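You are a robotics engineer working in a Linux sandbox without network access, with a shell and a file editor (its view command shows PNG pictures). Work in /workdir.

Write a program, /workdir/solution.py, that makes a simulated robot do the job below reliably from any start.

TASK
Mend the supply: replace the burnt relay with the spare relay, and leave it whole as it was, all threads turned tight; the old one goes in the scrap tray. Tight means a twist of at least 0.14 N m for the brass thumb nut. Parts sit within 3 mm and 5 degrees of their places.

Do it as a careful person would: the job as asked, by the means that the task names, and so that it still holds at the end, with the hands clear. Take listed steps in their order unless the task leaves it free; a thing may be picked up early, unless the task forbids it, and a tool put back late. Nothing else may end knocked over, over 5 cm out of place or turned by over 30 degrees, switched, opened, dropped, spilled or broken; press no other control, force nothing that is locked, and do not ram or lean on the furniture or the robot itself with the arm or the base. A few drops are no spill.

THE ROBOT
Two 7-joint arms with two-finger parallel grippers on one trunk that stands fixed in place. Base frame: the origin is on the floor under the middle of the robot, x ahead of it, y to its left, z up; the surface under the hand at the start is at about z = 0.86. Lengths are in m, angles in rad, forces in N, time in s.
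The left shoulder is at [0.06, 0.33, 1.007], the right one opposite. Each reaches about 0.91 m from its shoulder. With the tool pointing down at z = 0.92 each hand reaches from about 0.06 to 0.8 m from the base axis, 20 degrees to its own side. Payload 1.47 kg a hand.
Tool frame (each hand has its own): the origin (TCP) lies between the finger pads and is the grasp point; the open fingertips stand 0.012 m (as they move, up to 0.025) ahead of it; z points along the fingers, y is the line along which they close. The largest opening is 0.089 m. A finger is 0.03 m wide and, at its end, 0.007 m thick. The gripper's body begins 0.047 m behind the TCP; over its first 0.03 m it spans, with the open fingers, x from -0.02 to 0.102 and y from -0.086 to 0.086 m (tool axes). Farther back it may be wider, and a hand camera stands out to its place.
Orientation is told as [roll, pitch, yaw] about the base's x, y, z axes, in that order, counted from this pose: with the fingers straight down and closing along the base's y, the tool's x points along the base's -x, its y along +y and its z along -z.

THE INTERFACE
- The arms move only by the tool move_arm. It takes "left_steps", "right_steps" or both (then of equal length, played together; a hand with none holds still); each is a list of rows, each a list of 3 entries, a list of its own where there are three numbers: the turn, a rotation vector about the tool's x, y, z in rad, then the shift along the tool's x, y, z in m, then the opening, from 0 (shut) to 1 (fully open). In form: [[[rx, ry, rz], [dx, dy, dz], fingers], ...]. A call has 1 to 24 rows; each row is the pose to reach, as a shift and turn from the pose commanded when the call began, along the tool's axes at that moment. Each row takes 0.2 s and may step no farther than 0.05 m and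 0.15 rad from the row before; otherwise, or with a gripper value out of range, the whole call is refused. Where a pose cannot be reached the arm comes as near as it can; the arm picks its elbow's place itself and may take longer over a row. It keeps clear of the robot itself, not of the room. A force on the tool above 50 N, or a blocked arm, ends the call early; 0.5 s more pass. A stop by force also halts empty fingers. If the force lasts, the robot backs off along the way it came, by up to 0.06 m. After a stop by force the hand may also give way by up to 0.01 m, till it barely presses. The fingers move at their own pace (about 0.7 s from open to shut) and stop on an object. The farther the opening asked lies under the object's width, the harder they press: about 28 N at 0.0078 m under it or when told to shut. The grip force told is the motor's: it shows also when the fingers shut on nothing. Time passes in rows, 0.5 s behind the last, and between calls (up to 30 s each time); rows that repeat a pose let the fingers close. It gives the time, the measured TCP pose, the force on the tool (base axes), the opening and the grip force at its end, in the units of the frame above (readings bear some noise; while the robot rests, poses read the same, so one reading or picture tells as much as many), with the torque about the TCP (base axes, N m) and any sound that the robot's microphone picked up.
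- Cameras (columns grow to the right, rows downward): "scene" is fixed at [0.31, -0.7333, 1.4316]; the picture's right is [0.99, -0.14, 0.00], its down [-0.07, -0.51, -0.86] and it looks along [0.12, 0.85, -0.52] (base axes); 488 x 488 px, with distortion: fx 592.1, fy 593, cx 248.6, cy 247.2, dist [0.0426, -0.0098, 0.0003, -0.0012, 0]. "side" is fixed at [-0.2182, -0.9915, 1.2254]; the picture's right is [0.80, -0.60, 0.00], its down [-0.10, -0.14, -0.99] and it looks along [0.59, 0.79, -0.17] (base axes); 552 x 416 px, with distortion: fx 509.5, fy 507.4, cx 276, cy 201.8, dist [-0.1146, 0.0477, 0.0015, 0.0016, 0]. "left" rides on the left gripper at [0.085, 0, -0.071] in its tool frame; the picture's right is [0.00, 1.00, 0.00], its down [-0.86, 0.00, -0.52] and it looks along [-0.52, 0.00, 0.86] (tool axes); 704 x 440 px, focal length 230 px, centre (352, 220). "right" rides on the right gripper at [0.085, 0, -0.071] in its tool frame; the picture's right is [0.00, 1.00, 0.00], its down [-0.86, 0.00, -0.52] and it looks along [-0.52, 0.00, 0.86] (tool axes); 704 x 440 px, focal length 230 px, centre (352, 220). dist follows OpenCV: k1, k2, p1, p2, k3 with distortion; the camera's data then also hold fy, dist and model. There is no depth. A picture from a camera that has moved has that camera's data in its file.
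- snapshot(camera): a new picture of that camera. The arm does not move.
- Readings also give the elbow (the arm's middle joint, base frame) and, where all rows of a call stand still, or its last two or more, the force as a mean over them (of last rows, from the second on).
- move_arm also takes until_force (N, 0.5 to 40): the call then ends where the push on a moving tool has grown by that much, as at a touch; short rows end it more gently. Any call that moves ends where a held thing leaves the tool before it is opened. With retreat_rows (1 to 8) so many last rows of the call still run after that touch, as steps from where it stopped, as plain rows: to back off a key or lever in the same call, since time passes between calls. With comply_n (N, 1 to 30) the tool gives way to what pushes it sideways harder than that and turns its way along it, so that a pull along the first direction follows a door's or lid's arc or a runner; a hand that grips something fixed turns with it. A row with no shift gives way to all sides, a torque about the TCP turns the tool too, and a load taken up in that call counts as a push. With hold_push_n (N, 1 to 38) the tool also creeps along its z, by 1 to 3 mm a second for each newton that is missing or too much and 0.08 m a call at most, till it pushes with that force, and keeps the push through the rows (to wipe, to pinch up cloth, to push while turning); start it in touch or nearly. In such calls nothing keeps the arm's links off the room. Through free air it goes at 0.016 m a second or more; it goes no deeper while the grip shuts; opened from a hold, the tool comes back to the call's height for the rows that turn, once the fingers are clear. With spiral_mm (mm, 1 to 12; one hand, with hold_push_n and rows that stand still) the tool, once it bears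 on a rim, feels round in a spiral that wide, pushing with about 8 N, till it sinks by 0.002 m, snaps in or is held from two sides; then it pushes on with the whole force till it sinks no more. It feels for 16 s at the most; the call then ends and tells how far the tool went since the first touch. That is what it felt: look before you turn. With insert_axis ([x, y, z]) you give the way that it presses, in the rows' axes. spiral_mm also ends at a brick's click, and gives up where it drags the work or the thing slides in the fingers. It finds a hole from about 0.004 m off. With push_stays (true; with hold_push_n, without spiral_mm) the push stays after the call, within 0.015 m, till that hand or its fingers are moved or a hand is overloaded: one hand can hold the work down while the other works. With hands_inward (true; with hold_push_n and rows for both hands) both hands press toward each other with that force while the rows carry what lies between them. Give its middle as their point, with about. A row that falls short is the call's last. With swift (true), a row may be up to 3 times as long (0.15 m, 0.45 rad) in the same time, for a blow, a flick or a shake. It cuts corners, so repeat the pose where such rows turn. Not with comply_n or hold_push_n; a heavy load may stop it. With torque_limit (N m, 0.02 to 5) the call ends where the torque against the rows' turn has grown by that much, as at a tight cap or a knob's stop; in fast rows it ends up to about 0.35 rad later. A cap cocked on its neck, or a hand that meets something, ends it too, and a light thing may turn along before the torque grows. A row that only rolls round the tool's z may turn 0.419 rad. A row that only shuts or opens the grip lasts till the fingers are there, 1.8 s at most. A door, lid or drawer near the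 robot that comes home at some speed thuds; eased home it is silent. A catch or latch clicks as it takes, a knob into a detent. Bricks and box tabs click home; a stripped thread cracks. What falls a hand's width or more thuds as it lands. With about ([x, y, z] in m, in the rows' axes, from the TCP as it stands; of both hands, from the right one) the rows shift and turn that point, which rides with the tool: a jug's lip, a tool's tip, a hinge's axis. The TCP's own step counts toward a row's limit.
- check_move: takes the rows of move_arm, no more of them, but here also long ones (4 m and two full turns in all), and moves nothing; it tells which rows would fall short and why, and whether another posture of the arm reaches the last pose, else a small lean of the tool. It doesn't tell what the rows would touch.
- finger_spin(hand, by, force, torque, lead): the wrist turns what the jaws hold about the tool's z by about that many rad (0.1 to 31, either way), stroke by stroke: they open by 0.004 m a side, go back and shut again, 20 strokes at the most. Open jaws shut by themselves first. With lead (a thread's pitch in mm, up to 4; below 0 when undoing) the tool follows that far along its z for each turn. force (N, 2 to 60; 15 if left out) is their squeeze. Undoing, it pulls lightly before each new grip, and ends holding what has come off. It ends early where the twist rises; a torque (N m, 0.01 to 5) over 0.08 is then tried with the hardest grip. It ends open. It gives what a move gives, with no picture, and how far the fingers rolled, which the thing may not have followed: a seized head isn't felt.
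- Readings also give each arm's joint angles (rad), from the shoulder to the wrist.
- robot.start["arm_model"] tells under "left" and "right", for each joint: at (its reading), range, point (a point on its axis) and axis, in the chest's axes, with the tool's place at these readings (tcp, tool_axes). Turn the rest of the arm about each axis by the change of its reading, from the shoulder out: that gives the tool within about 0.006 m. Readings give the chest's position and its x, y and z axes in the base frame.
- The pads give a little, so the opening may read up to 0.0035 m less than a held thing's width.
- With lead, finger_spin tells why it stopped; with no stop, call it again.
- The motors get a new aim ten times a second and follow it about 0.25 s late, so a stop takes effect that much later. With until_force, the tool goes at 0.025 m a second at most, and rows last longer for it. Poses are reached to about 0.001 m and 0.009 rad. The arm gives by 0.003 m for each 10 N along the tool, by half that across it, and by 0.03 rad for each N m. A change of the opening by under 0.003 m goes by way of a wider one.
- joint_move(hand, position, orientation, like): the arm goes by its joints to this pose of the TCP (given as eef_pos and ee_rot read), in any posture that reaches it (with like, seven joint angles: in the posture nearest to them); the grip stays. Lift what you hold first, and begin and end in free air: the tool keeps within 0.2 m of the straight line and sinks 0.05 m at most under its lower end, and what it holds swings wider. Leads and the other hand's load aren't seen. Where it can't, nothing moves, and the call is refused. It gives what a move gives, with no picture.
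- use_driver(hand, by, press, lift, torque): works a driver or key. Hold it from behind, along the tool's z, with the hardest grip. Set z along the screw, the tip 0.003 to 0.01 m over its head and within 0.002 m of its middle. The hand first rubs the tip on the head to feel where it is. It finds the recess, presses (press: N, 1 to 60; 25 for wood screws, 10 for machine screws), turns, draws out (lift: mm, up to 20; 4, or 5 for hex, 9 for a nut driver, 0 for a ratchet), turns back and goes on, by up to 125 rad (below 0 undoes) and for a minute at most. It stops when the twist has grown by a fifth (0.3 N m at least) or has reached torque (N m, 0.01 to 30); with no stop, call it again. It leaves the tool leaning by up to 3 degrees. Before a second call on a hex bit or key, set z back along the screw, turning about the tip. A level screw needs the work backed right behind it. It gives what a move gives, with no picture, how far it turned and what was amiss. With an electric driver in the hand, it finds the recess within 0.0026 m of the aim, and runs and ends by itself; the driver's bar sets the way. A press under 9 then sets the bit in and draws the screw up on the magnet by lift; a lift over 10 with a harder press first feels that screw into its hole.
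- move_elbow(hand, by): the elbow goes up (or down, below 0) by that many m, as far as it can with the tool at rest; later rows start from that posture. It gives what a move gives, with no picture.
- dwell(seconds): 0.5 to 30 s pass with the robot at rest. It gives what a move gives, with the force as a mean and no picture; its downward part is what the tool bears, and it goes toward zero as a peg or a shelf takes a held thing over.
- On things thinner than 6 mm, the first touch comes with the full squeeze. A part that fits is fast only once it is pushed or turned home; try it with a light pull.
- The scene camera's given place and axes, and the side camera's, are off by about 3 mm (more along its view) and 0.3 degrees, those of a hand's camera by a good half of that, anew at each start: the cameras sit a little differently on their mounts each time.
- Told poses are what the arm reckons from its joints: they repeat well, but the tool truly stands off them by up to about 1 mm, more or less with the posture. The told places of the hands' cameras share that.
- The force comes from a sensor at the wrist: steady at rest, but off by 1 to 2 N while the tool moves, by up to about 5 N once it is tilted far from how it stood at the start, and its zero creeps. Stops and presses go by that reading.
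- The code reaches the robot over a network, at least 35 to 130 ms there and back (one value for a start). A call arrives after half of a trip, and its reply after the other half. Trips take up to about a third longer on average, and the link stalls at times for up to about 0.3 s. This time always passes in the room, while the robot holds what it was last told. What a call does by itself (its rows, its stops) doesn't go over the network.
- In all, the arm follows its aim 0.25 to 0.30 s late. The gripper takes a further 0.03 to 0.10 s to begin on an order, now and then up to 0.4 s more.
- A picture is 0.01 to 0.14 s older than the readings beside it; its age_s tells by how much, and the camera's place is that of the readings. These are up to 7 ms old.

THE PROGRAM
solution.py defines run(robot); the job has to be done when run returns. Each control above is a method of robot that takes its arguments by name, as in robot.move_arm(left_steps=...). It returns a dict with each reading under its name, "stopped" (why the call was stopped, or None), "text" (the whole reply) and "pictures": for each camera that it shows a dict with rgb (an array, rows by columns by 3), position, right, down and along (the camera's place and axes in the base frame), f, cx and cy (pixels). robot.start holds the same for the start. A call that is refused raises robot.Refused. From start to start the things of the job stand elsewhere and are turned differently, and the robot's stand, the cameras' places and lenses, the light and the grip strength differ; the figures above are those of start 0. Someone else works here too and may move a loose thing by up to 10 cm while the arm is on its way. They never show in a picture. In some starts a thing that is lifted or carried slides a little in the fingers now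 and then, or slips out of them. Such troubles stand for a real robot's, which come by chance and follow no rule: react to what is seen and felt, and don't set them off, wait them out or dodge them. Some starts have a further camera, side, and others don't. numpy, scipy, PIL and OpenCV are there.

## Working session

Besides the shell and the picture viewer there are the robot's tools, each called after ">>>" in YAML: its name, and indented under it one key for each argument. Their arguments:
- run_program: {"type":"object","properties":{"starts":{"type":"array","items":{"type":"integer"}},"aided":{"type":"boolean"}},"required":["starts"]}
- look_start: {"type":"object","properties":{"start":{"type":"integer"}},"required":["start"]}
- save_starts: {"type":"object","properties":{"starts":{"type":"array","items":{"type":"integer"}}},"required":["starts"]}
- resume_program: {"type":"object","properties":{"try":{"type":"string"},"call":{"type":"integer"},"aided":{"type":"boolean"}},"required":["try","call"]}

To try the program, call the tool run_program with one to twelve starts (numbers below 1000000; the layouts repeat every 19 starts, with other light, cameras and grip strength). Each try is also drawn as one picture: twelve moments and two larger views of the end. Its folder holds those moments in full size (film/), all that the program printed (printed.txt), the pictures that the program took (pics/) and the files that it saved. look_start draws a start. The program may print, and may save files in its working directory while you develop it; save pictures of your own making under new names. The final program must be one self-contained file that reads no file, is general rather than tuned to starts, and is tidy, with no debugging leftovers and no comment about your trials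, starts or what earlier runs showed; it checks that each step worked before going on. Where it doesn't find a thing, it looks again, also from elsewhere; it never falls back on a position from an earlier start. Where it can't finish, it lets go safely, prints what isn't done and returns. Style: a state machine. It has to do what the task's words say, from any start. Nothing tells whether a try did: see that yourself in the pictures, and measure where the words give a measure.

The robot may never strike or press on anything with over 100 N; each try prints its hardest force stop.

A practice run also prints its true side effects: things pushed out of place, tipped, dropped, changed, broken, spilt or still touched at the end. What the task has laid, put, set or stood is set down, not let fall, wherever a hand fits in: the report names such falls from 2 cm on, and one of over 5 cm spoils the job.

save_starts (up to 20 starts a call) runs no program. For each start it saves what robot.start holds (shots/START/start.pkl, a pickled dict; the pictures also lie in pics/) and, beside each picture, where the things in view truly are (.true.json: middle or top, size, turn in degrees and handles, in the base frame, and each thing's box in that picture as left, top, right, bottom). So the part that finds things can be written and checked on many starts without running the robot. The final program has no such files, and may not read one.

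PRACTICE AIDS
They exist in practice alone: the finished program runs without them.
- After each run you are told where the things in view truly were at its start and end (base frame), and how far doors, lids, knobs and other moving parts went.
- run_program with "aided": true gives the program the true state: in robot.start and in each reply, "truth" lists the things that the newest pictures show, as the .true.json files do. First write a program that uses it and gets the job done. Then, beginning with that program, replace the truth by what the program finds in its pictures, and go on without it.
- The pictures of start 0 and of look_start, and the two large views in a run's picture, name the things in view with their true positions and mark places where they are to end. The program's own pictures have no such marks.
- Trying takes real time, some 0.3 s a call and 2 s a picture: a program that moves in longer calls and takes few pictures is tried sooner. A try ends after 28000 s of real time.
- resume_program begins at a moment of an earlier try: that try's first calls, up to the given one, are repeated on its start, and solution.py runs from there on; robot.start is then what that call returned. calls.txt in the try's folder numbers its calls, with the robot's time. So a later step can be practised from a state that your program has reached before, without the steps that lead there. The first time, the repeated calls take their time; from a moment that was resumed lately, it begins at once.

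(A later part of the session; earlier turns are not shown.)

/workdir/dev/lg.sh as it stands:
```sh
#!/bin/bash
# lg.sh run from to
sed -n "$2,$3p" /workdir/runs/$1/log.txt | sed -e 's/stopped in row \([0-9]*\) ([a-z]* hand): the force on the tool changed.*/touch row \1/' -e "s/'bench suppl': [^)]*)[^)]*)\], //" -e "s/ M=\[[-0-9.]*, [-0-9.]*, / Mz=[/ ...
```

>>> run_program:
  starts: [1,2,4,5,6,8,9,10,11,13,14,15]
  aided: true

```text
start 1: the program ran to its end; ended at 762 s after 451 calls; force stops 0; side effects: none; picture: runs/019_start1/film.png
truly, at the start (base frame, m): bench supply case middle [0.553, 0.047, 0.898], turned -97.0 degrees; supply cover middle [0.561, 0.046, 0.935], turned -97.0 degrees; spare relay middle [0.547, 0.198, 0.881], turned -158.0 degrees; brass thumb nut middle [0.571, 0.132, 0.933], turned -97.0 degrees; brass thumb nut middle [0.551, -0.039, 0.933], turned -97.0 degrees; scrap top [0.449, 0.33, 0.864], turned -90.0 degrees; scrap tray middle [0.449, 0.33, 0.875], turned -90.0 degrees
truly, at the end (base frame, m): bench supply case middle [0.552, 0.048, 0.898], turned -97.0 degrees; supply cover middle [0.561, 0.047, 0.935], turned -97.0 degrees; spare relay middle [0.556, 0.011, 0.894], turned -97.0 degrees; brass thumb nut middle [0.57, 0.132, 0.933], turned 154.0 degrees; brass thumb nut middle [0.55, -0.039, 0.933], turned 140.0 degrees; burnt relay middle [0.447, 0.329, 0.885], turned -135.0 degrees; scrap top [0.449, 0.33, 0.864], turned -90.0 degrees; scrap tray middle [0.449, 0.33, 0.875], turned -90.0 degrees
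t=761.6 finished [('cover', 'FITTED'), ('nut', 'FITTED'), ('nut', 'FITTED'), ('burnt relay', 'SCRAPPED'), ('spare relay', 'FITTED'), ('scrap tray', 'LOOSE')] 2

start 2: the program ran to its end; ended at 161 s after 93 calls; force stops 0; side effects: none; picture: runs/019_start2/film.png
truly, at the start (base frame, m): bench supply case middle [0.64, -0.042, 0.898], turned -104.0 degrees; supply cover middle [0.647, -0.044, 0.935], turned -104.0 degrees; spare relay middle [0.674, -0.328, 0.881], turned -143.0 degrees; brass thumb nut middle [0.668, 0.039, 0.933], turned -104.0 degrees; brass thumb nut middle [0.627, -0.128, 0.933], turned -104.0 degrees; burnt relay middle [0.639, -0.079, 0.894], turned -104.0 degrees; scrap top [0.599, 0.18, 0.864], turned -90.0 degrees; scrap tray middle [0.599, 0.18, 0.875], turned -90.0 degrees
truly, at the end (base frame, m): bench supply case middle [0.64, -0.042, 0.898], turned -104.0 degrees; supply cover middle [0.647, -0.044, 0.935], turned -104.0 degrees; spare relay middle [0.674, -0.328, 0.881], turned -143.0 degrees; brass thumb nut middle [0.668, 0.039, 0.933], turned -104.0 degrees; brass thumb nut middle [0.503, -0.013, 0.866], turned -77.0 degrees; burnt relay middle [0.639, -0.079, 0.894], turned -104.0 degrees; scrap top [0.599, 0.18, 0.864], turned -90.0 degrees
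t=151.6 UNDO_NUT: a nut is out of reach.
t=151.6 UNDO_NUT: a nut is out of reach.
t=151.6 UNDO_NUT: a nut is out of reach.
t=151.6 UNDO_NUT: a nut is out of reach.
t=151.6 UNDO_NUT: a nut is out of reach.
t=151.6 UNDO_NUT: a nut is out of reach.
t=151.6 UNDO_NUT: a nut is out of reach.
t=161.1 finished [('cover', 'FITTED'), ('nut', 'FITTED'), ('nut', 'LOOSE'), ('burnt relay', 'FITTED'), ('spare relay', 'LOOSE'), ('scrap tray', 'LOOSE')] 0

start 4: the program ran to its end; ended at 452 s after 261 calls; force stops 0; side effects: none; picture: runs/019_start4/film.png
truly, at the start (base frame, m): bench supply case middle [0.611, -0.101, 0.898], turned -84.0 degrees; supply cover middle [0.618, -0.1, 0.935], turned -84.0 degrees; spare relay middle [0.393, 0.01, 0.881], turned 107.0 degrees; brass thumb nut middle [0.609, -0.015, 0.933], turned -84.0 degrees; brass thumb nut middle [0.628, -0.186, 0.933], turned -84.0 degrees; scrap top [0.499, 0.28, 0.864], turned -90.0 degrees; scrap tray middle [0.499, 0.28, 0.875], turned -90.0 degrees
truly, at the end (base frame, m): bench supply case middle [0.61, -0.101, 0.898], turned -84.0 degrees; supply cover middle [0.503, -0.303, 0.871], turned -45.0 degrees; spare relay middle [0.393, 0.01, 0.881], turned 107.0 degrees; brass thumb nut middle [0.443, -0.242, 0.869], turned 150.0 degrees; brass thumb nut middle [0.455, -0.095, 0.866], turned -136.0 degrees; burnt relay middle [0.622, -0.136, 0.894], turned -84.0 degrees; scrap top [0.499, 0.28, 0.864], turned -90.0 degrees; scrap tray middle [0.499, 0.28, 0.875], turned -90.0 degrees
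t=114.4 PARK_NUT: the nut slipped out of the fingers.
t=115.6 PARK_NUT: the right hand did not get where it was sent.
t=177.0 PARK_NUT: the nut is nowhere to be seen.
t=252.6 PARK_NUT: the nut is nowhere to be seen.
t=389.5 PARK_NUT: the nut slipped out of the fingers.
t=429.3 PULL_RELAY: the board with the socket is not to be seen.
t=431.6 PULL_RELAY: the board with the socket is not to be seen.
t=433.9 PULL_RELAY: the board with the socket is not to be seen.
t=436.3 PULL_RELAY: the board with the socket is not to be seen.
t=438.6 PULL_RELAY: the board with the socket is not to be seen.
t=441.0 PULL_RELAY: the board with the socket is not to be seen.
t=443.4 PULL_RELAY: the board with the socket is not to be seen.
t=452.0 finished [('cover', 'LOOSE'), ('nut', 'LOOSE'), ('nut', 'LOOSE'), ('burnt relay', 'FITTED'), ('spare relay', 'LOOSE'), ('scrap tray', 'LOOSE')] 0

start 5: the program ran to its end; ended at 717 s after 447 calls; force stops 0; side effects: none; picture: runs/019_start5/film.png
truly, at the start (base frame, m): bench supply case middle [0.542, -0.014, 0.898], turned -27.0 degrees; supply cover middle [0.545, -0.007, 0.935], turned -27.0 degrees; spare relay middle [0.525, -0.222, 0.881], turned -124.0 degrees; brass thumb nut middle [0.469, 0.032, 0.933], turned -27.0 degrees; brass thumb nut middle [0.622, -0.046, 0.933], turned -27.0 degrees; burnt relay middle [0.577, -0.023, 0.894], turned -27.0 degrees; scrap top [0.499, 0.23, 0.864], turned -90.0 degrees; scrap tray middle [0.499, 0.23, 0.875], turned -90.0 degrees
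truly, at the end (base frame, m): bench supply case middle [0.541, -0.015, 0.898], turned -27.0 degrees; supply cover middle [0.543, -0.008, 0.935], turned -27.0 degrees; spare relay middle [0.577, -0.024, 0.894], turned 153.0 degrees; brass thumb nut middle [0.468, 0.03, 0.933], turned -134.0 degrees; brass thumb nut middle [0.621, -0.047, 0.933], turned -105.0 degrees; burnt relay middle [0.494, 0.231, 0.885], turned -135.0 degrees; scrap top [0.499, 0.23, 0.864], turned -90.0 degrees; scrap tray middle [0.499, 0.23, 0.875], turned -90.0 degrees
t=717.2 finished [('cover', 'FITTED'), ('nut', 'FITTED'), ('nut', 'FITTED'), ('burnt relay', 'SCRAPPED'), ('spare relay', 'FITTED'), ('scrap tray', 'LOOSE')] 2

start 6: the program ran to its end; ended at 709 s after 430 calls; force stops 0; side effects: none; picture: runs/019_start6/film.png
truly, at the start (base frame, m): bench supply case middle [0.57, -0.106, 0.898], turned -116.0 degrees; supply cover middle [0.577, -0.109, 0.935], turned -116.0 degrees; spare relay middle [0.608, -0.345, 0.881], turned 156.0 degrees; brass thumb nut middle [0.614, -0.032, 0.933], turned -116.0 degrees; brass thumb nut middle [0.54, -0.187, 0.933], turned -116.0 degrees; scrap top [0.549, 0.13, 0.864], turned -90.0 degrees; scrap tray middle [0.549, 0.13, 0.875], turned -90.0 degrees
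truly, at the end (base frame, m): bench supply case middle [0.57, -0.107, 0.898], turned -116.0 degrees; supply cover middle [0.577, -0.11, 0.935], turned -116.0 degrees; spare relay middle [0.561, -0.143, 0.894], turned -116.0 degrees; brass thumb nut middle [0.614, -0.033, 0.933], turned 153.0 degrees; brass thumb nut middle [0.539, -0.187, 0.933], turned 133.0 degrees; burnt relay middle [0.554, 0.128, 0.885], turned 180.0 degrees; scrap top [0.549, 0.13, 0.864], turned -90.0 degrees
t=708.7 finished [('cover', 'FITTED'), ('nut', 'FITTED'), ('nut', 'FITTED'), ('burnt relay', 'SCRAPPED'), ('spare relay', 'FITTED'), ('scrap tray', 'LOOSE')] 2

start 8: the program ran to its end; ended at 695 s after 418 calls; force stops 0; side effects: none; picture: runs/019_start8/film.png
truly, at the start (base frame, m): bench supply case middle [0.496, -0.17, 0.898], turned -103.0 degrees; supply cover middle [0.504, -0.172, 0.935], turned -103.0 degrees; spare relay middle [0.47, -0.367, 0.881], turned 94.0 degrees; brass thumb nut middle [0.523, -0.088, 0.933], turned -103.0 degrees; brass thumb nut middle [0.484, -0.256, 0.933], turned -103.0 degrees; scrap top [0.449, 0.13, 0.864], turned -90.0 degrees; scrap tray middle [0.449, 0.13, 0.875], turned -90.0 degrees
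truly, at the end (base frame, m): bench supply case middle [0.495, -0.17, 0.898], turned -104.0 degrees; supply cover middle [0.503, -0.172, 0.935], turned -104.0 degrees; spare relay middle [0.494, -0.207, 0.894], turned -103.0 degrees; brass thumb nut middle [0.523, -0.088, 0.933], turned 147.0 degrees; brass thumb nut middle [0.482, -0.256, 0.933], turned 177.0 degrees; burnt relay middle [0.448, 0.13, 0.885], turned 180.0 degrees; scrap top [0.449, 0.13, 0.864], turned -90.0 degrees
t=695.3 finished [('cover', 'FITTED'), ('nut', 'FITTED'), ('nut', 'FITTED'), ('burnt relay', 'SCRAPPED'), ('spare relay', 'FITTED'), ('scrap tray', 'LOOSE')] 2

start 9: the program ran to its end; ended at 817 s after 519 calls; force stops 0; side effects: none; picture: runs/019_start9/film.png
truly, at the start (base frame, m): bench supply case middle [0.507, -0.177, 0.898], turned -81.0 degrees; supply cover middle [0.515, -0.176, 0.935], turned -81.0 degrees; spare relay middle [0.462, -0.324, 0.881], turned -24.0 degrees; brass thumb nut middle [0.501, -0.091, 0.933], turned -81.0 degrees; brass thumb nut middle [0.529, -0.261, 0.933], turned -81.0 degrees; burnt relay middle [0.521, -0.211, 0.894], turned -81.0 degrees; scrap top [0.498, 0.06, 0.864], turned 106.0 degrees; scrap tray middle [0.498, 0.06, 0.875], turned 106.0 degrees
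truly, at the end (base frame, m): bench supply case middle [0.505, -0.177, 0.898], turned -82.0 degrees; supply cover middle [0.514, -0.175, 0.935], turned -82.0 degrees; spare relay middle [0.519, -0.212, 0.894], turned 98.0 degrees; brass thumb nut middle [0.501, -0.091, 0.933], turned -158.0 degrees; brass thumb nut middle [0.526, -0.261, 0.933], turned 153.0 degrees; burnt relay middle [0.497, 0.062, 0.885], turned 0.0 degrees; scrap top [0.498, 0.06, 0.864], turned 106.0 degrees
t=618.8 START_NUT: the nut does not stay in one place.
t=669.6 START_NUT: the nut does not stay in one place.
t=817.1 finished [('cover', 'FITTED'), ('nut', 'FITTED'), ('nut', 'FITTED'), ('burnt relay', 'SCRAPPED'), ('spare relay', 'FITTED'), ('scrap tray', 'LOOSE')] 2

start 10: the program ran to its end; ended at 748 s after 446 calls; force stops 0; side effects: none; picture: runs/019_start10/film.png
truly, at the start (base frame, m): bench supply case middle [0.452, 0.062, 0.898], turned -22.0 degrees; supply cover middle [0.455, 0.069, 0.935], turned -22.0 degrees; spare relay middle [0.34, -0.177, 0.881], turned 102.0 degrees; brass thumb nut middle [0.376, 0.101, 0.933], turned -22.0 degrees; brass thumb nut middle [0.535, 0.037, 0.933], turned -22.0 degrees; scrap top [0.399, 0.28, 0.864], turned -90.0 degrees; scrap tray middle [0.399, 0.28, 0.875], turned -90.0 degrees
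truly, at the end (base frame, m): bench supply case middle [0.451, 0.06, 0.898], turned -22.0 degrees; supply cover middle [0.454, 0.067, 0.935], turned -22.0 degrees; spare relay middle [0.487, 0.054, 0.894], turned 158.0 degrees; brass thumb nut middle [0.374, 0.1, 0.933], turned 158.0 degrees; brass thumb nut middle [0.534, 0.035, 0.933], turned 162.0 degrees; burnt relay middle [0.397, 0.28, 0.885], turned -135.0 degrees; scrap top [0.399, 0.28, 0.864], turned -90.0 degrees; scrap tray middle [0.399, 0.28, 0.875], turned -90.0 degrees
t=747.4 finished [('cover', 'FITTED'), ('nut', 'FITTED'), ('nut', 'FITTED'), ('burnt relay', 'SCRAPPED'), ('spare relay', 'FITTED'), ('scrap tray', 'LOOSE')] 2

start 11: the program ran to its end; ended at 886 s after 571 calls; force stops 0; side effects: ps nut1 is still touched; picture: runs/019_start11/film.png
truly, at the start (base frame, m): bench supply case middle [0.591, -0.087, 0.898], turned -110.0 degrees; supply cover middle [0.598, -0.09, 0.935], turned -110.0 degrees; spare relay middle [0.731, -0.086, 0.881], turned -69.0 degrees; brass thumb nut middle [0.628, -0.009, 0.933], turned -110.0 degrees; brass thumb nut middle [0.568, -0.171, 0.933], turned -110.0 degrees; scrap top [0.689, 0.184, 0.864], turned -20.0 degrees; scrap tray middle [0.689, 0.184, 0.875], turned -20.0 degrees
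truly, at the end (base frame, m): bench supply case middle [0.59, -0.087, 0.898], turned -111.0 degrees; supply cover middle [0.597, -0.09, 0.935], turned -111.0 degrees; spare relay middle [0.585, -0.124, 0.894], turned -111.0 degrees; brass thumb nut middle [0.628, -0.01, 0.933], turned 157.0 degrees; brass thumb nut middle [0.4, -0.34, 1.249], turned 176.0 degrees; burnt relay middle [0.688, 0.177, 0.885], turned 135.0 degrees; scrap top [0.689, 0.184, 0.864], turned -20.0 degrees
t=212.2 PARK_NUT: the nut slipped out of the fingers.
t=784.3 START_NUT: the nut did not go onto its stud.
t=797.5 START_NUT: the nut did not go onto its stud.
t=812.4 START_NUT: the nut did not go onto its stud.
t=825.7 START_NUT: the nut did not go onto its stud.
t=840.7 START_NUT: the nut did not go onto its stud.
t=858.4 START_NUT: the nut did not go onto its stud.
t=879.4 START_NUT: the nut did not go onto its stud.
t=886.4 finished [('cover', 'FITTED'), ('nut', 'FITTED'), ('nut', 'HELD'), ('burnt relay', 'SCRAPPED'), ('spare relay', 'FITTED'), ('scrap tray', 'LOOSE')] 1

start 13: the program ran to its end; ended at 723 s after 426 calls; force stops 0; side effects: none; picture: runs/019_start13/film.png
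truly, at the start (base frame, m): bench supply case middle [0.581, -0.181, 0.898], turned -113.0 degrees; supply cover middle [0.589, -0.184, 0.935], turned -113.0 degrees; spare relay middle [0.434, -0.319, 0.881], turned -94.0 degrees; brass thumb nut middle [0.622, -0.105, 0.933], turned -113.0 degrees; brass thumb nut middle [0.555, -0.263, 0.933], turned -113.0 degrees; scrap top [0.499, 0.13, 0.864], turned -90.0 degrees; scrap tray middle [0.499, 0.13, 0.875], turned -90.0 degrees
truly, at the end (base frame, m): bench supply case middle [0.58, -0.181, 0.898], turned -114.0 degrees; supply cover middle [0.588, -0.185, 0.935], turned -114.0 degrees; spare relay middle [0.574, -0.218, 0.894], turned -113.0 degrees; brass thumb nut middle [0.622, -0.105, 0.933], turned 136.0 degrees; brass thumb nut middle [0.553, -0.263, 0.933], turned 156.0 degrees; burnt relay middle [0.502, 0.134, 0.885], turned 180.0 degrees; scrap top [0.499, 0.13, 0.864], turned -90.0 degrees
t=722.7 finished [('cover', 'FITTED'), ('nut', 'FITTED'), ('nut', 'FITTED'), ('burnt relay', 'SCRAPPED'), ('spare relay', 'FITTED'), ('scrap tray', 'LOOSE')] 2

start 14: the program ran to its end; ended at 474 s after 260 calls; force stops 0; side effects: none; picture: runs/019_start14/film.png
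truly, at the start (base frame, m): bench supply case middle [0.503, 0.03, 0.898], turned -68.0 degrees; supply cover middle [0.51, 0.033, 0.935], turned -68.0 degrees; spare relay middle [0.492, -0.117, 0.881], turned 98.0 degrees; brass thumb nut middle [0.479, 0.113, 0.933], turned -68.0 degrees; brass thumb nut middle [0.542, -0.047, 0.933], turned -68.0 degrees; burnt relay middle [0.523, 0.0, 0.894], turned -68.0 degrees; scrap top [0.449, 0.23, 0.864], turned -90.0 degrees; scrap tray middle [0.449, 0.23, 0.875], turned -90.0 degrees
truly, at the end (base frame, m): bench supply case middle [0.503, 0.03, 0.898], turned -69.0 degrees; supply cover middle [0.51, 0.033, 0.935], turned -69.0 degrees; spare relay middle [0.492, -0.117, 0.881], turned 98.0 degrees; brass thumb nut middle [0.465, 0.118, 0.938], turned 89.0 degrees; brass thumb nut middle [0.542, -0.047, 0.933], turned -69.0 degrees; scrap top [0.449, 0.23, 0.864], turned -90.0 degrees; scrap tray middle [0.449, 0.23, 0.875], turned -90.0 degrees
t=106.7 PARK_NUT: the nut slipped out of the fingers.
t=107.8 PARK_NUT: the right hand did not get where it was sent.
t=169.1 PARK_NUT: the nut is nowhere to be seen.
t=243.9 PARK_NUT: the nut is nowhere to be seen.
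t=316.8 PARK_NUT: the nut is nowhere to be seen.
t=390.7 PARK_NUT: the nut is nowhere to be seen.
t=467.1 PARK_NUT: the nut is nowhere to be seen.
t=473.7 finished [('cover', 'FITTED'), ('nut', 'LOOSE'), ('nut', 'FITTED'), ('burnt relay', 'FITTED'), ('spare relay', 'LOOSE'), ('scrap tray', 'LOOSE')] 0

start 15: the program ran to its end; ended at 756 s after 465 calls; force stops 0; side effects: none; picture: runs/019_start15/film.png
truly, at the start (base frame, m): bench supply case middle [0.465, -0.158, 0.898], turned -51.0 degrees; supply cover middle [0.471, -0.153, 0.935], turned -51.0 degrees; spare relay middle [0.433, -0.361, 0.881], turned -58.0 degrees; brass thumb nut middle [0.417, -0.086, 0.933], turned -51.0 degrees; brass thumb nut middle [0.526, -0.219, 0.933], turned -51.0 degrees; burnt relay middle [0.494, -0.181, 0.894], turned -51.0 degrees; scrap top [0.449, 0.13, 0.864], turned -90.0 degrees; scrap tray middle [0.449, 0.13, 0.875], turned -90.0 degrees; supply leaflet middle [0.818, 0.019, 0.993], turned -99.0 degrees
truly, at the end (base frame, m): bench supply case middle [0.463, -0.158, 0.898], turned -52.0 degrees; supply cover middle [0.471, -0.153, 0.935], turned -52.0 degrees; spare relay middle [0.492, -0.181, 0.894], turned -52.0 degrees; brass thumb nut middle [0.416, -0.086, 0.933], turned 129.0 degrees; brass thumb nut middle [0.523, -0.221, 0.933], turned 171.0 degrees; burnt relay middle [0.45, 0.132, 0.885], turned 0.0 degrees; scrap top [0.449, 0.13, 0.864], turned -90.0 degrees
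t=601.2 START_NUT: the nut slipped out of the fingers.
t=756.4 finished [('cover', 'FITTED'), ('nut', 'FITTED'), ('nut', 'FITTED'), ('burnt relay', 'SCRAPPED'), ('spare relay', 'FITTED'), ('scrap tray', 'LOOSE')] 2
```

```bash
cd /workdir; for s in 4 14 11 15; do echo "#### $s"; n=$(grep -n "slipped" runs/019_start$s/log.txt | cut -d: -f1); for k in $n; do echo "-- line $k"; dev/lg.sh 019_start$s $((k-14)) $((k+6)) 250; done; done
```

```text
#### 4
-- line 71
  53 t=95.8 move_ r {n: 13, rz: -1.084, d: [0.0, 0.0, 0.0], o: 34.0} p=[0.61, -0.0139, 0.9588] r=[0.002, -0.002, 1.057] F=[-0.6, -0.4, 0.0] Mz=[-0.01] w=0.0343 g=0.1
  54 t=96.8 move_ r {n: 1, rz: 0.0, d: [0.0, 0.0, 0.0], o: 0.0} p=[0.6097, -0.0141, 0.9588] r=[0.002, -0.002, 1.06] F=[-0.5, -0.3, 0.3] Mz=[-0.01] w=0.0213 g=28.0
  55 t=100.2 move_ r {n: 13, rz: 1.08, d: [0.0, 0.0, -0.7], o: 0.0} p=[0.61, -0.0147, 0.9596] r=[0.0, -0.004, -0.017] F=[-1.6, -2.7, 0.0] Mz=[-0.02] w=0.0213 g=28.1
  56 t=101.0 move_ r {n: 1, rz: 0.0, d: [-0.0, -0.0, -3.0], o: 0.0} p=[0.61, -0.0147, 0.9596] r=[0.0, -0.003, -0.021] F=[1.8, -0.2, -6.5] Mz=[0.02] w=0.0213 g=27.4
  57 t=101.9 move_ r {n: 1, rz: -0.0, d: [0.0, 0.0, 3.0], o: 0.0} p=[0.61, -0.0147, 0.9596] r=[0.0, -0.003, -0.021] F=[-0.4, -1.5, 0.0] Mz=[0.01] w=0.0213 g=28.0
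  58 t=103.0 move_ r {n: 1, rz: 0.0, d: [0.0, 0.0, 0.0], o: 34.0} p=[0.6098, -0.014, 0.9593] r=[0.0, -0.003, -0.021] F=[-0.3, -0.2, 0.0] Mz=[0.01] w=0.0343 g=0.0
  59 t=106.3 move_ r {n: 13, rz: -1.084, d: [0.0, 0.0, 0.0], o: 34.0} p=[0.6095, -0.0142, 0.9595] r=[0.0, 0.0, 1.063] F=[-0.9, -0.2, 0.1] Mz=[-0.01] w=0.0343 g=0.0
  60 t=107.4 move_ r {n: 1, rz: 0.0, d: [0.0, 0.0, 0.0], o: 0.0} p=[0.6095, -0.0142, 0.9597] r=[0.0, 0.0, 1.065] F=[-0.9, 0.3, 0.0] Mz=[-0.02] w=0.0217 g=28.0
  61 t=110.7 move_ r {n: 13, rz: 1.085, d: [0.0, 0.0, -0.7], o: 0.0} p=[0.6101, -0.0147, 0.9604] r=[0.002, -0.004, -0.014] F=[-0.6, -0.2, -0.4] Mz=[0.0] w=0.0217 g=27.8
  62 t=111.6 move_ r {n: 1, rz: -0.0, d: [-0.0, 0.0, -3.0], o: 0.0} p=[0.6098, -0.0145, 0.9632] r=[0.002, -0.003, -0.017] F=[-0.4, -0.1, -0.7] Mz=[-0.01] w=0.0217 g=27.8
  63 t=113.3 move_ r {n: 5, rz: -0.0, d: [-0.0, 0.0, -12.0], o: 0.0} p=[0.6095, -0.0143, 0.9758] r=[0.002, -0.003, -0.017] F=[-0.4, -0.2, -0.5] Mz=[0.0] w=0.0217 g=27.9
=== PARK_NUT t=113.3 call 63
    free_place nut -> [0.5500 0.0980 0.8600 yaw -0.00 tilt 0.00]
  64 t=114.4 move_ r {n: 1, rz: -0.0, d: [-0.1, 0.0, -24.2], o: 0.0} p=[0.6094, -0.0144, 0.9994] r=[0.002, -0.003, -0.017] F=[-0.3, -0.4, -0.2] Mz=[-0.02] w=0.0136 g=3.0
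PARK_NUT: the nut slipped out of the fingers.
=== PARK_NUT t=114.4 call 64
  65 t=114.4 SNAP#7 scene truth {spare relay: [([0.393, 0.01, 0.881], 107.0, 0)], brass thumb: [([0.609, -0.015, 0.938], 112.0, 0), ([0.628, -0.186, 0.933], -84.0, 0)], scrap tray: [([0.499, 0.28, 0.875], -90.0, 0)]}
  66 t=115.6 joint r {} p=[0.6095, -0.0145, 0.9996] r=[0.001, -0.004, -0.019] F=[-0.4, 0.4, -0.8] Mz=[-0.01] w=0.0 g=22.8
      > stopped (right hand): the held thing left the tool; the commanded pose is now the measured one
PARK_NUT: the right hand did not get where it was sent.
=== PARK_NUT t=115.6 call 66
-- line 209
  200 t=374.7 move_ r {n: 1, rz: 0.0, d: [0.0, 0.0, 0.0], o: 0.0} p=[0.6282, -0.185, 0.9605] r=[0.002, -0.004, 0.79] F=[-0.3, 0.4, 0.2] Mz=[-0.01] w=0.0217 g=28.1
  201 t=378.0 move_ r {n: 13, rz: 1.082, d: [0.0, 0.0, -0.7], o: 0.0} p=[0.6283, -0.1856, 0.9608] r=[-0.002, -0.004, -0.286] F=[0.3, -1.3, -0.1] Mz=[0.0] w=0.0217 g=27.5
  202 t=378.9 move_ r {n: 1, rz: 0.0, d: [-0.0, -0.0, -3.0], o: 0.0} p=[0.6281, -0.1852, 0.9629] r=[-0.003, -0.003, -0.288] F=[0.3, -2.0, -1.3] Mz=[0.0] w=0.0217 g=28.2
  203 t=380.4 move_ r {n: 4, rz: 0.0, d: [-0.0, -0.0, -12.0], o: 0.0} p=[0.6282, -0.1846, 0.9755] r=[0.0, -0.003, -0.288] F=[-0.4, 0.5, -0.4] Mz=[0.01] w=0.0217 g=28.1
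=== PARK_NUT t=380.4 call 203
    free_place nut -> [0.4540 -0.0940 0.8600 yaw -0.00 tilt 0.00]
  204 t=381.6 move_ r {n: 1, rz: 0.0, d: [-0.1, -0.0, -24.5], o: 0.0} p=[0.6277, -0.1844, 1.0002] r=[0.0, -0.003, -0.288] F=[-0.6, 0.4, -0.3] Mz=[0.01] w=0.0217 g=27.6
  205 t=382.9 joint r {} p=[0.54, -0.1392, 1.0003] r=[0.002, 0.0, -0.168] F=[-0.3, 0.2, -0.3] Mz=[0.02] w=0.0217 g=28.3
  206 t=384.2 joint r {} p=[0.4538, -0.0936, 1.0002] r=[0.003, 0.002, 0.003] F=[-0.2, 0.5, -0.5] Mz=[0.0] w=0.0217 g=27.7
  208 t=385.3 SNAP#34 right truth {spare relay: [([0.393, 0.01, 0.881], 107.0, 0)], brass thumb: [([0.609, -0.015, 0.938], 111.0, 0), ([0.453, -0.094, 0.978], -139.0, 0)], scrap tray: [([0.499, 0.28, 0.875], -90.0, 0)]}
    near A_NUT from [0.4538 -0.0935 0.9723 yaw 0.11 tilt 0.31] -> NONE
    load False in tool [-0.0000 0.0000 0.0279 yaw 0.00 tilt 0.00]
  209 t=389.5 move_ r {until_force: 6.0, n: 21, rz: 0.002, d: [-0.3, -0.9, 104.3], o: 0.0} p=[0.4545, -0.0949, 0.9238] r=[0.0, -0.005, 0.002] F=[-0.4, 0.6, -0.2] Mz=[-0.01] w=0.0 g=22.4
      > stopped in row 17 (right hand): the held thing left the tool; the commanded pose is now the measured one
PARK_NUT: the nut slipped out of the fingers.
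=== PARK_NUT t=389.5 call 209
  210 t=389.5 SNAP#35 scene truth {spare relay: [([0.393, 0.01, 0.881], 107.0, 0)], brass thumb: [([0.609, -0.015, 0.938], 111.0, 0), ([0.455, -0.095, 0.866], -136.0, 0)], scrap tray: [([0.499, 0.28, 0.875], -90.0, 0)]}
  211 t=391.2 move_ r {n: 3, rz: 0.0, d: [-0.4, 0.0, -76.2], o: 0.0} p=[0.4544, -0.0952, 1.0002] r=[0.0, -0.005, 0.002] F=[-0.4, 0.5, -0.1] Mz=[0.0] w=0.0 g=23.1
  212 t=392.4 joint r {} p=[0.4548, -0.0953, 1.1001] r=[0.0, -0.002, -0.202] F=[-0.5, 0.4, -0.1] Mz=[0.0] w=0.0 g=22.7
  214 t=393.6 SNAP#36 right truth {spare relay: [([0.393, 0.01, 0.881], 107.0, 0)], brass thumb: [([0.609, -0.015, 0.938], 111.0, 0), ([0.455, -0.095, 0.866], -136.0, 0)], scrap tray: [([0.499, 0.28, 0.875], -90.0, 0)]}
    search nut -> [0.4559 -0.0946 0.8600 yaw -1.95 tilt 0.00]
#### 14
-- line 68
  50 t=89.2 move_ r {n: 13, rz: -1.082, d: [0.0, 0.0, 0.0], o: 34.0} p=[0.4793, 0.1146, 0.9592] r=[-0.002, 0.009, 1.353] F=[0.0, -0.5, 0.0] Mz=[0.01] w=0.0343 g=0.1
  51 t=90.4 move_ r {n: 1, rz: 0.0, d: [0.0, 0.0, 0.0], o: 0.0} p=[0.4785, 0.1149, 0.9587] r=[0.0, 0.009, 1.363] F=[-0.6, -0.5, -0.1] Mz=[0.0] w=0.0211 g=27.8
  52 t=93.7 move_ r {n: 13, rz: 1.089, d: [0.0, 0.0, -0.7], o: 0.0} p=[0.4793, 0.1142, 0.9597] r=[-0.004, -0.005, 0.271] F=[2.1, -0.7, -0.2] Mz=[-0.01] w=0.0211 g=27.9
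  53 t=94.5 move_ r {n: 1, rz: -0.0, d: [-0.0, -0.0, -3.0], o: 0.0} p=[0.4793, 0.1142, 0.9597] r=[-0.004, -0.005, 0.271] F=[3.1, 0.1, -5.0] Mz=[0.01] w=0.0211 g=28.0
  54 t=95.2 move_ r {n: 1, rz: -0.0, d: [0.0, 0.0, 3.0], o: 0.0} p=[0.4793, 0.1142, 0.9597] r=[-0.004, -0.005, 0.271] F=[2.8, -1.3, -0.2] Mz=[0.02] w=0.0211 g=28.0
  55 t=96.2 move_ r {n: 1, rz: 0.0, d: [0.0, 0.0, 0.0], o: 34.0} p=[0.4781, 0.1144, 0.9597] r=[-0.004, -0.005, 0.271] F=[0.0, 0.0, 0.2] Mz=[0.01] w=0.0335 g=0.1
  56 t=99.4 move_ r {n: 13, rz: -1.086, d: [0.0, 0.0, 0.0], o: 34.0} p=[0.4779, 0.1151, 0.959] r=[0.002, 0.007, 1.351] F=[0.3, -0.3, -0.3] Mz=[0.01] w=0.0335 g=0.1
  57 t=100.4 move_ r {n: 1, rz: 0.0, d: [0.0, 0.0, 0.0], o: 0.0} p=[0.4783, 0.1149, 0.9594] r=[0.002, 0.007, 1.36] F=[-0.1, -0.4, 0.5] Mz=[-0.02] w=0.0215 g=27.6
  58 t=103.6 move_ r {n: 13, rz: 1.085, d: [0.0, 0.0, -0.7], o: 0.0} p=[0.4789, 0.1146, 0.9603] r=[-0.007, 0.001, 0.276] F=[0.2, -0.2, 0.8] Mz=[0.02] w=0.0215 g=28.7
  59 t=104.4 move_ r {n: 1, rz: -0.0, d: [0.0, -0.0, -3.0], o: 0.0} p=[0.4788, 0.1144, 0.9633] r=[-0.009, 0.002, 0.272] F=[0.1, 0.0, -0.2] Mz=[0.01] w=0.0215 g=28.1
  60 t=105.8 move_ r {n: 4, rz: 0.0, d: [0.0, -0.1, -12.0], o: 0.0} p=[0.4786, 0.1147, 0.9749] r=[-0.009, 0.002, 0.272] F=[-0.1, -0.2, -0.5] Mz=[0.01] w=0.0215 g=28.4
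=== PARK_NUT t=105.8 call 60
    free_place nut -> [0.3740 -0.0620 0.8600 yaw -0.00 tilt 0.00]
  61 t=106.7 move_ r {n: 1, rz: 0.0, d: [0.1, -0.2, -25.1], o: 0.0} p=[0.4789, 0.1143, 0.9998] r=[-0.009, 0.002, 0.271] F=[-0.1, -0.2, 0.1] Mz=[0.01] w=0.0152 g=1.9
PARK_NUT: the nut slipped out of the fingers.
=== PARK_NUT t=106.7 call 61
  62 t=106.7 SNAP#7 scene truth {spare relay: [([0.492, -0.117, 0.881], 98.0, 0)], brass thumb: [([0.463, 0.117, 0.939], 82.0, 99), ([0.542, -0.047, 0.933], -69.0, 0)], scrap tray: [([0.449, 0.23, 0.875], -90.0, 0)]}
  63 t=107.8 joint r {} p=[0.4788, 0.1147, 1.0002] r=[-0.009, 0.002, 0.272] F=[0.4, 0.0, 0.0] Mz=[0.01] w=0.0 g=22.9
      > stopped (right hand): the held thing left the tool; the commanded pose is now the measured one
PARK_NUT: the right hand did not get where it was sent.
=== PARK_NUT t=107.8 call 63
#### 11
-- line 133
  110 t=193.1 move_ r {n: 1, rz: 0.0, d: [0.0, 0.0, 0.0], o: 34.0} p=[0.5685, -0.1705, 0.9597] r=[0.0, 0.002, -0.239] F=[0.8, -0.6, 0.4] Mz=[0.0] w=0.0337 g=0.0
  111 t=196.3 move_ r {n: 13, rz: -1.085, d: [0.0, 0.0, 0.0], o: 34.0} p=[0.5681, -0.1712, 0.96] r=[-0.005, 0.0, 0.843] F=[0.6, -0.5, 0.5] Mz=[0.0] w=0.0337 g=0.0
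  112 t=197.3 move_ r {n: 1, rz: 0.0, d: [0.0, 0.0, 0.0], o: 0.0} p=[0.5681, -0.1701, 0.9602] r=[-0.005, 0.0, 0.852] F=[2.3, 0.9, 0.5] Mz=[-0.02] w=0.0213 g=27.5
  113 t=200.5 move_ r {n: 13, rz: 1.089, d: [0.0, 0.0, -0.7], o: 0.0} p=[0.5682, -0.1704, 0.9609] r=[-0.004, -0.005, -0.236] F=[1.6, -1.5, 0.3] Mz=[0.0] w=0.0213 g=28.0
  114 t=201.4 move_ r {n: 1, rz: 0.0, d: [-0.0, -0.0, -3.0], o: 0.0} p=[0.5682, -0.1704, 0.9634] r=[-0.003, -0.004, -0.24] F=[1.2, -0.7, -0.3] Mz=[0.0] w=0.0213 g=27.8
  115 t=203.0 move_ r {n: 5, rz: 0.0, d: [-0.0, -0.0, -12.0], o: 0.0} p=[0.5678, -0.1697, 0.9756] r=[-0.002, -0.004, -0.24] F=[0.8, -0.4, 0.1] Mz=[0.0] w=0.0213 g=27.8
=== PARK_NUT t=203.0 call 115
    free_place nut -> [0.5660 -0.5580 0.8600 yaw -0.00 tilt 0.00]
  116 t=204.1 move_ r {n: 1, rz: 0.0, d: [-0.1, -0.0, -24.4], o: 0.0} p=[0.5682, -0.1704, 0.9994] r=[0.0, 0.002, -0.241] F=[0.2, -0.6, -0.2] Mz=[0.0] w=0.0213 g=28.0
  117 t=206.8 joint r {} p=[0.5676, -0.2998, 0.9994] r=[0.0, 0.002, -2.257] F=[1.0, -0.2, -0.1] Mz=[0.0] w=0.0213 g=28.0
  118 t=209.5 joint r {} p=[0.5665, -0.4296, 0.9996] r=[0.002, 0.0, 2.002] F=[0.6, -0.3, -0.1] Mz=[-0.01] w=0.0213 g=28.2
  119 t=212.2 joint r {} p=[0.5662, -0.5532, 0.9997] r=[0.0, 0.0, 0.056] F=[0.8, -0.5, 0.4] Mz=[0.0] w=0.0 g=22.8
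      > heard: thud
      > stopped (right hand): the held thing left the tool; the commanded pose is now the measured one
PARK_NUT: the nut slipped out of the fingers.
=== PARK_NUT t=212.2 call 119
  120 t=212.2 SNAP#10 scene truth {spare relay: [([0.731, -0.086, 0.881], -69.0, 0)], brass thumb: [([0.518, 0.115, 0.866], 104.0, 0), ([0.51, -0.45, 0.866], 176.0, 180)], orange deso: [([0.935, -0.484, 0.874], -82.0, 0)]}
  121 t=219.0 joint r {} p=[0.566, -0.5002, 1.1] r=[0.003, 0.0, -1.063] F=[0.8, -0.8, 0.2] Mz=[0.0] w=0.0 g=22.9
  123 t=220.1 SNAP#11 right truth {spare relay: [([0.731, -0.086, 0.881], -69.0, 0)], brass thumb: [([0.518, 0.115, 0.866], 104.0, 0), ([0.51, -0.45, 0.866], 176.0, 180)], orange deso: [([0.935, -0.484, 0.874], -82.0, 0)], grey banana: [([0.846, -0.6
  124 t=226.6 joint r {} p=[0.5661, -0.5002, 1.1] r=[-0.003, 0.0, 0.417] F=[1.0, -0.3, 0.6] Mz=[0.0] w=0.0 g=23.0
  126 t=227.6 SNAP#12 right truth {spare relay: [([0.731, -0.086, 0.881], -69.0, 0)], brass thumb: [([0.518, 0.115, 0.866], 104.0, 0), ([0.51, -0.45, 0.866], 176.0, 180)], orange deso: [([0.935, -0.484, 0.874], -82.0, 0)], grey banana: [([0.846, -0.6
#### 15
-- line 433
  367 t=585.5 SNAP#43 right truth {spare relay: [([0.492, -0.182, 0.894], -52.0, 0)], brass thumb: [([0.416, -0.086, 0.933], 129.0, 0), ([0.359, -0.365, 0.866], -91.0, 0)], burnt relay: [([0.45, 0.132, 0.885], 0.0, 0)]}
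    near A_NUT from [0.3590 -0.3653 0.8600 yaw 32.83 tilt 0.00] -> [0.3587 -0.3652 0.8600 yaw 38.27 tilt 0.00] s=0.77 n=48 d=0.27
  368 t=588.8 move_ r {until_force: 6.0, n: 13, rz: 0.0, d: [0.6, 0.2, 62.6], o: 36.0} p=[0.3583, -0.3652, 0.9376] r=[0.002, 0.0, 0.569] F=[-0.2, -0.2, 0.2] Mz=[-0.01] w=0.0364 g=0.1
  370 t=589.9 SNAP#44 right truth {spare relay: [([0.492, -0.182, 0.894], -52.0, 0)], brass thumb: [([0.416, -0.086, 0.933], 129.0, 0), ([0.359, -0.365, 0.866], -91.0, 0)], burnt relay: [([0.45, 0.132, 0.885], 0.0, 0)]}
    near A_NUT from [0.3587 -0.3652 0.8600 yaw 32.60 tilt 0.00] -> [0.3585 -0.3652 0.8600 yaw 30.25 tilt 0.00] s=0.69 n=48 d=0.23
  371 t=592.6 move_ r {until_force: 6.0, n: 10, rz: 0.042, d: [-0.2, -0.1, 45.4], o: 36.0} p=[0.3582, -0.3657, 0.8919] r=[0.003, 0.009, 0.534] F=[0.2, 0.0, 0.1] Mz=[-0.01] w=0.0364 g=0.1
  372 t=593.5 move_ r {n: 1, rz: 0.006, d: [-0.5, 0.3, 0.4], o: 36.0} p=[0.3585, -0.3653, 0.8917] r=[0.002, 0.0, 0.525] F=[0.0, -0.3, -0.2] Mz=[-0.01] w=0.0364 g=0.1
  373 t=594.3 move_ r {n: 1, rz: -0.003, d: [-0.1, 0.1, 2.2], o: 36.0} p=[0.3585, -0.3642, 0.8896] r=[0.002, 0.0, 0.525] F=[-0.3, -0.5, -0.2] Mz=[-0.01] w=0.0364 g=0.0
  374 t=595.1 move_ r {n: 1, rz: -0.003, d: [0.5, -0.8, 2.1], o: 36.0} p=[0.3589, -0.3651, 0.8874] r=[-0.007, 0.0, 0.527] F=[-0.2, -0.3, -0.1] Mz=[-0.01] w=0.0364 g=0.1
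  375 t=596.1 move_ r {n: 1, rz: 0.0, d: [0.0, 0.0, 0.0], o: 0.0} p=[0.3589, -0.3651, 0.8874] r=[-0.007, 0.0, 0.527] F=[-0.3, -0.3, 0.0] Mz=[-0.02] w=0.022 g=27.8
  376 t=597.6 move_ r {n: 4, rz: 0.0, d: [0.0, -0.8, -112.6], o: 0.0} p=[0.3584, -0.3656, 0.9996] r=[-0.007, 0.002, 0.527] F=[-0.2, -0.3, -0.8] Mz=[0.0] w=0.022 g=28.3
  377 t=601.2 joint r {} p=[0.4406, -0.2927, 1.0] r=[0.0, -0.002, 2.988] F=[-0.3, -0.3, -0.3] Mz=[-0.01] w=0.0 g=22.3
      > heard: thud
      > stopped (right hand): the held thing left the tool; the commanded pose is now the measured one
START_NUT: the nut slipped out of the fingers.
=== START_NUT t=601.2 call 377
    grasp nut right [0.0000 0.0000 0.0275 yaw 180.00 tilt 0.00]
  378 t=602.5 move_ r {n: 1, rz: 0.0, d: [0.0, 0.0, 0.0], o: 36.0} p=[0.4406, -0.2927, 1.0] r=[0.0, -0.002, 2.988] F=[-0.5, -0.3, -0.4] Mz=[-0.01] w=0.036 g=0.2
  379 t=606.8 joint r {} p=[0.4411, -0.2922, 1.0001] r=[-0.007, 0.0, -0.154] F=[-0.4, -0.3, 0.0] Mz=[-0.01] w=0.036 g=0.1
  381 t=607.8 SNAP#45 right truth {spare relay: [([0.492, -0.182, 0.894], -52.0, 0)], brass thumb: [([0.416, -0.086, 0.933], 129.0, 0), ([0.425, -0.312, 0.866], -26.0, 0)], burnt relay: [([0.45, 0.132, 0.885], 0.0, 0)], scrap tray: [([0.449, 0.13, 0.
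    near A_NUT from [0.4409 -0.2931 0.9726 yaw 171.25 tilt 0.42] -> NONE
```

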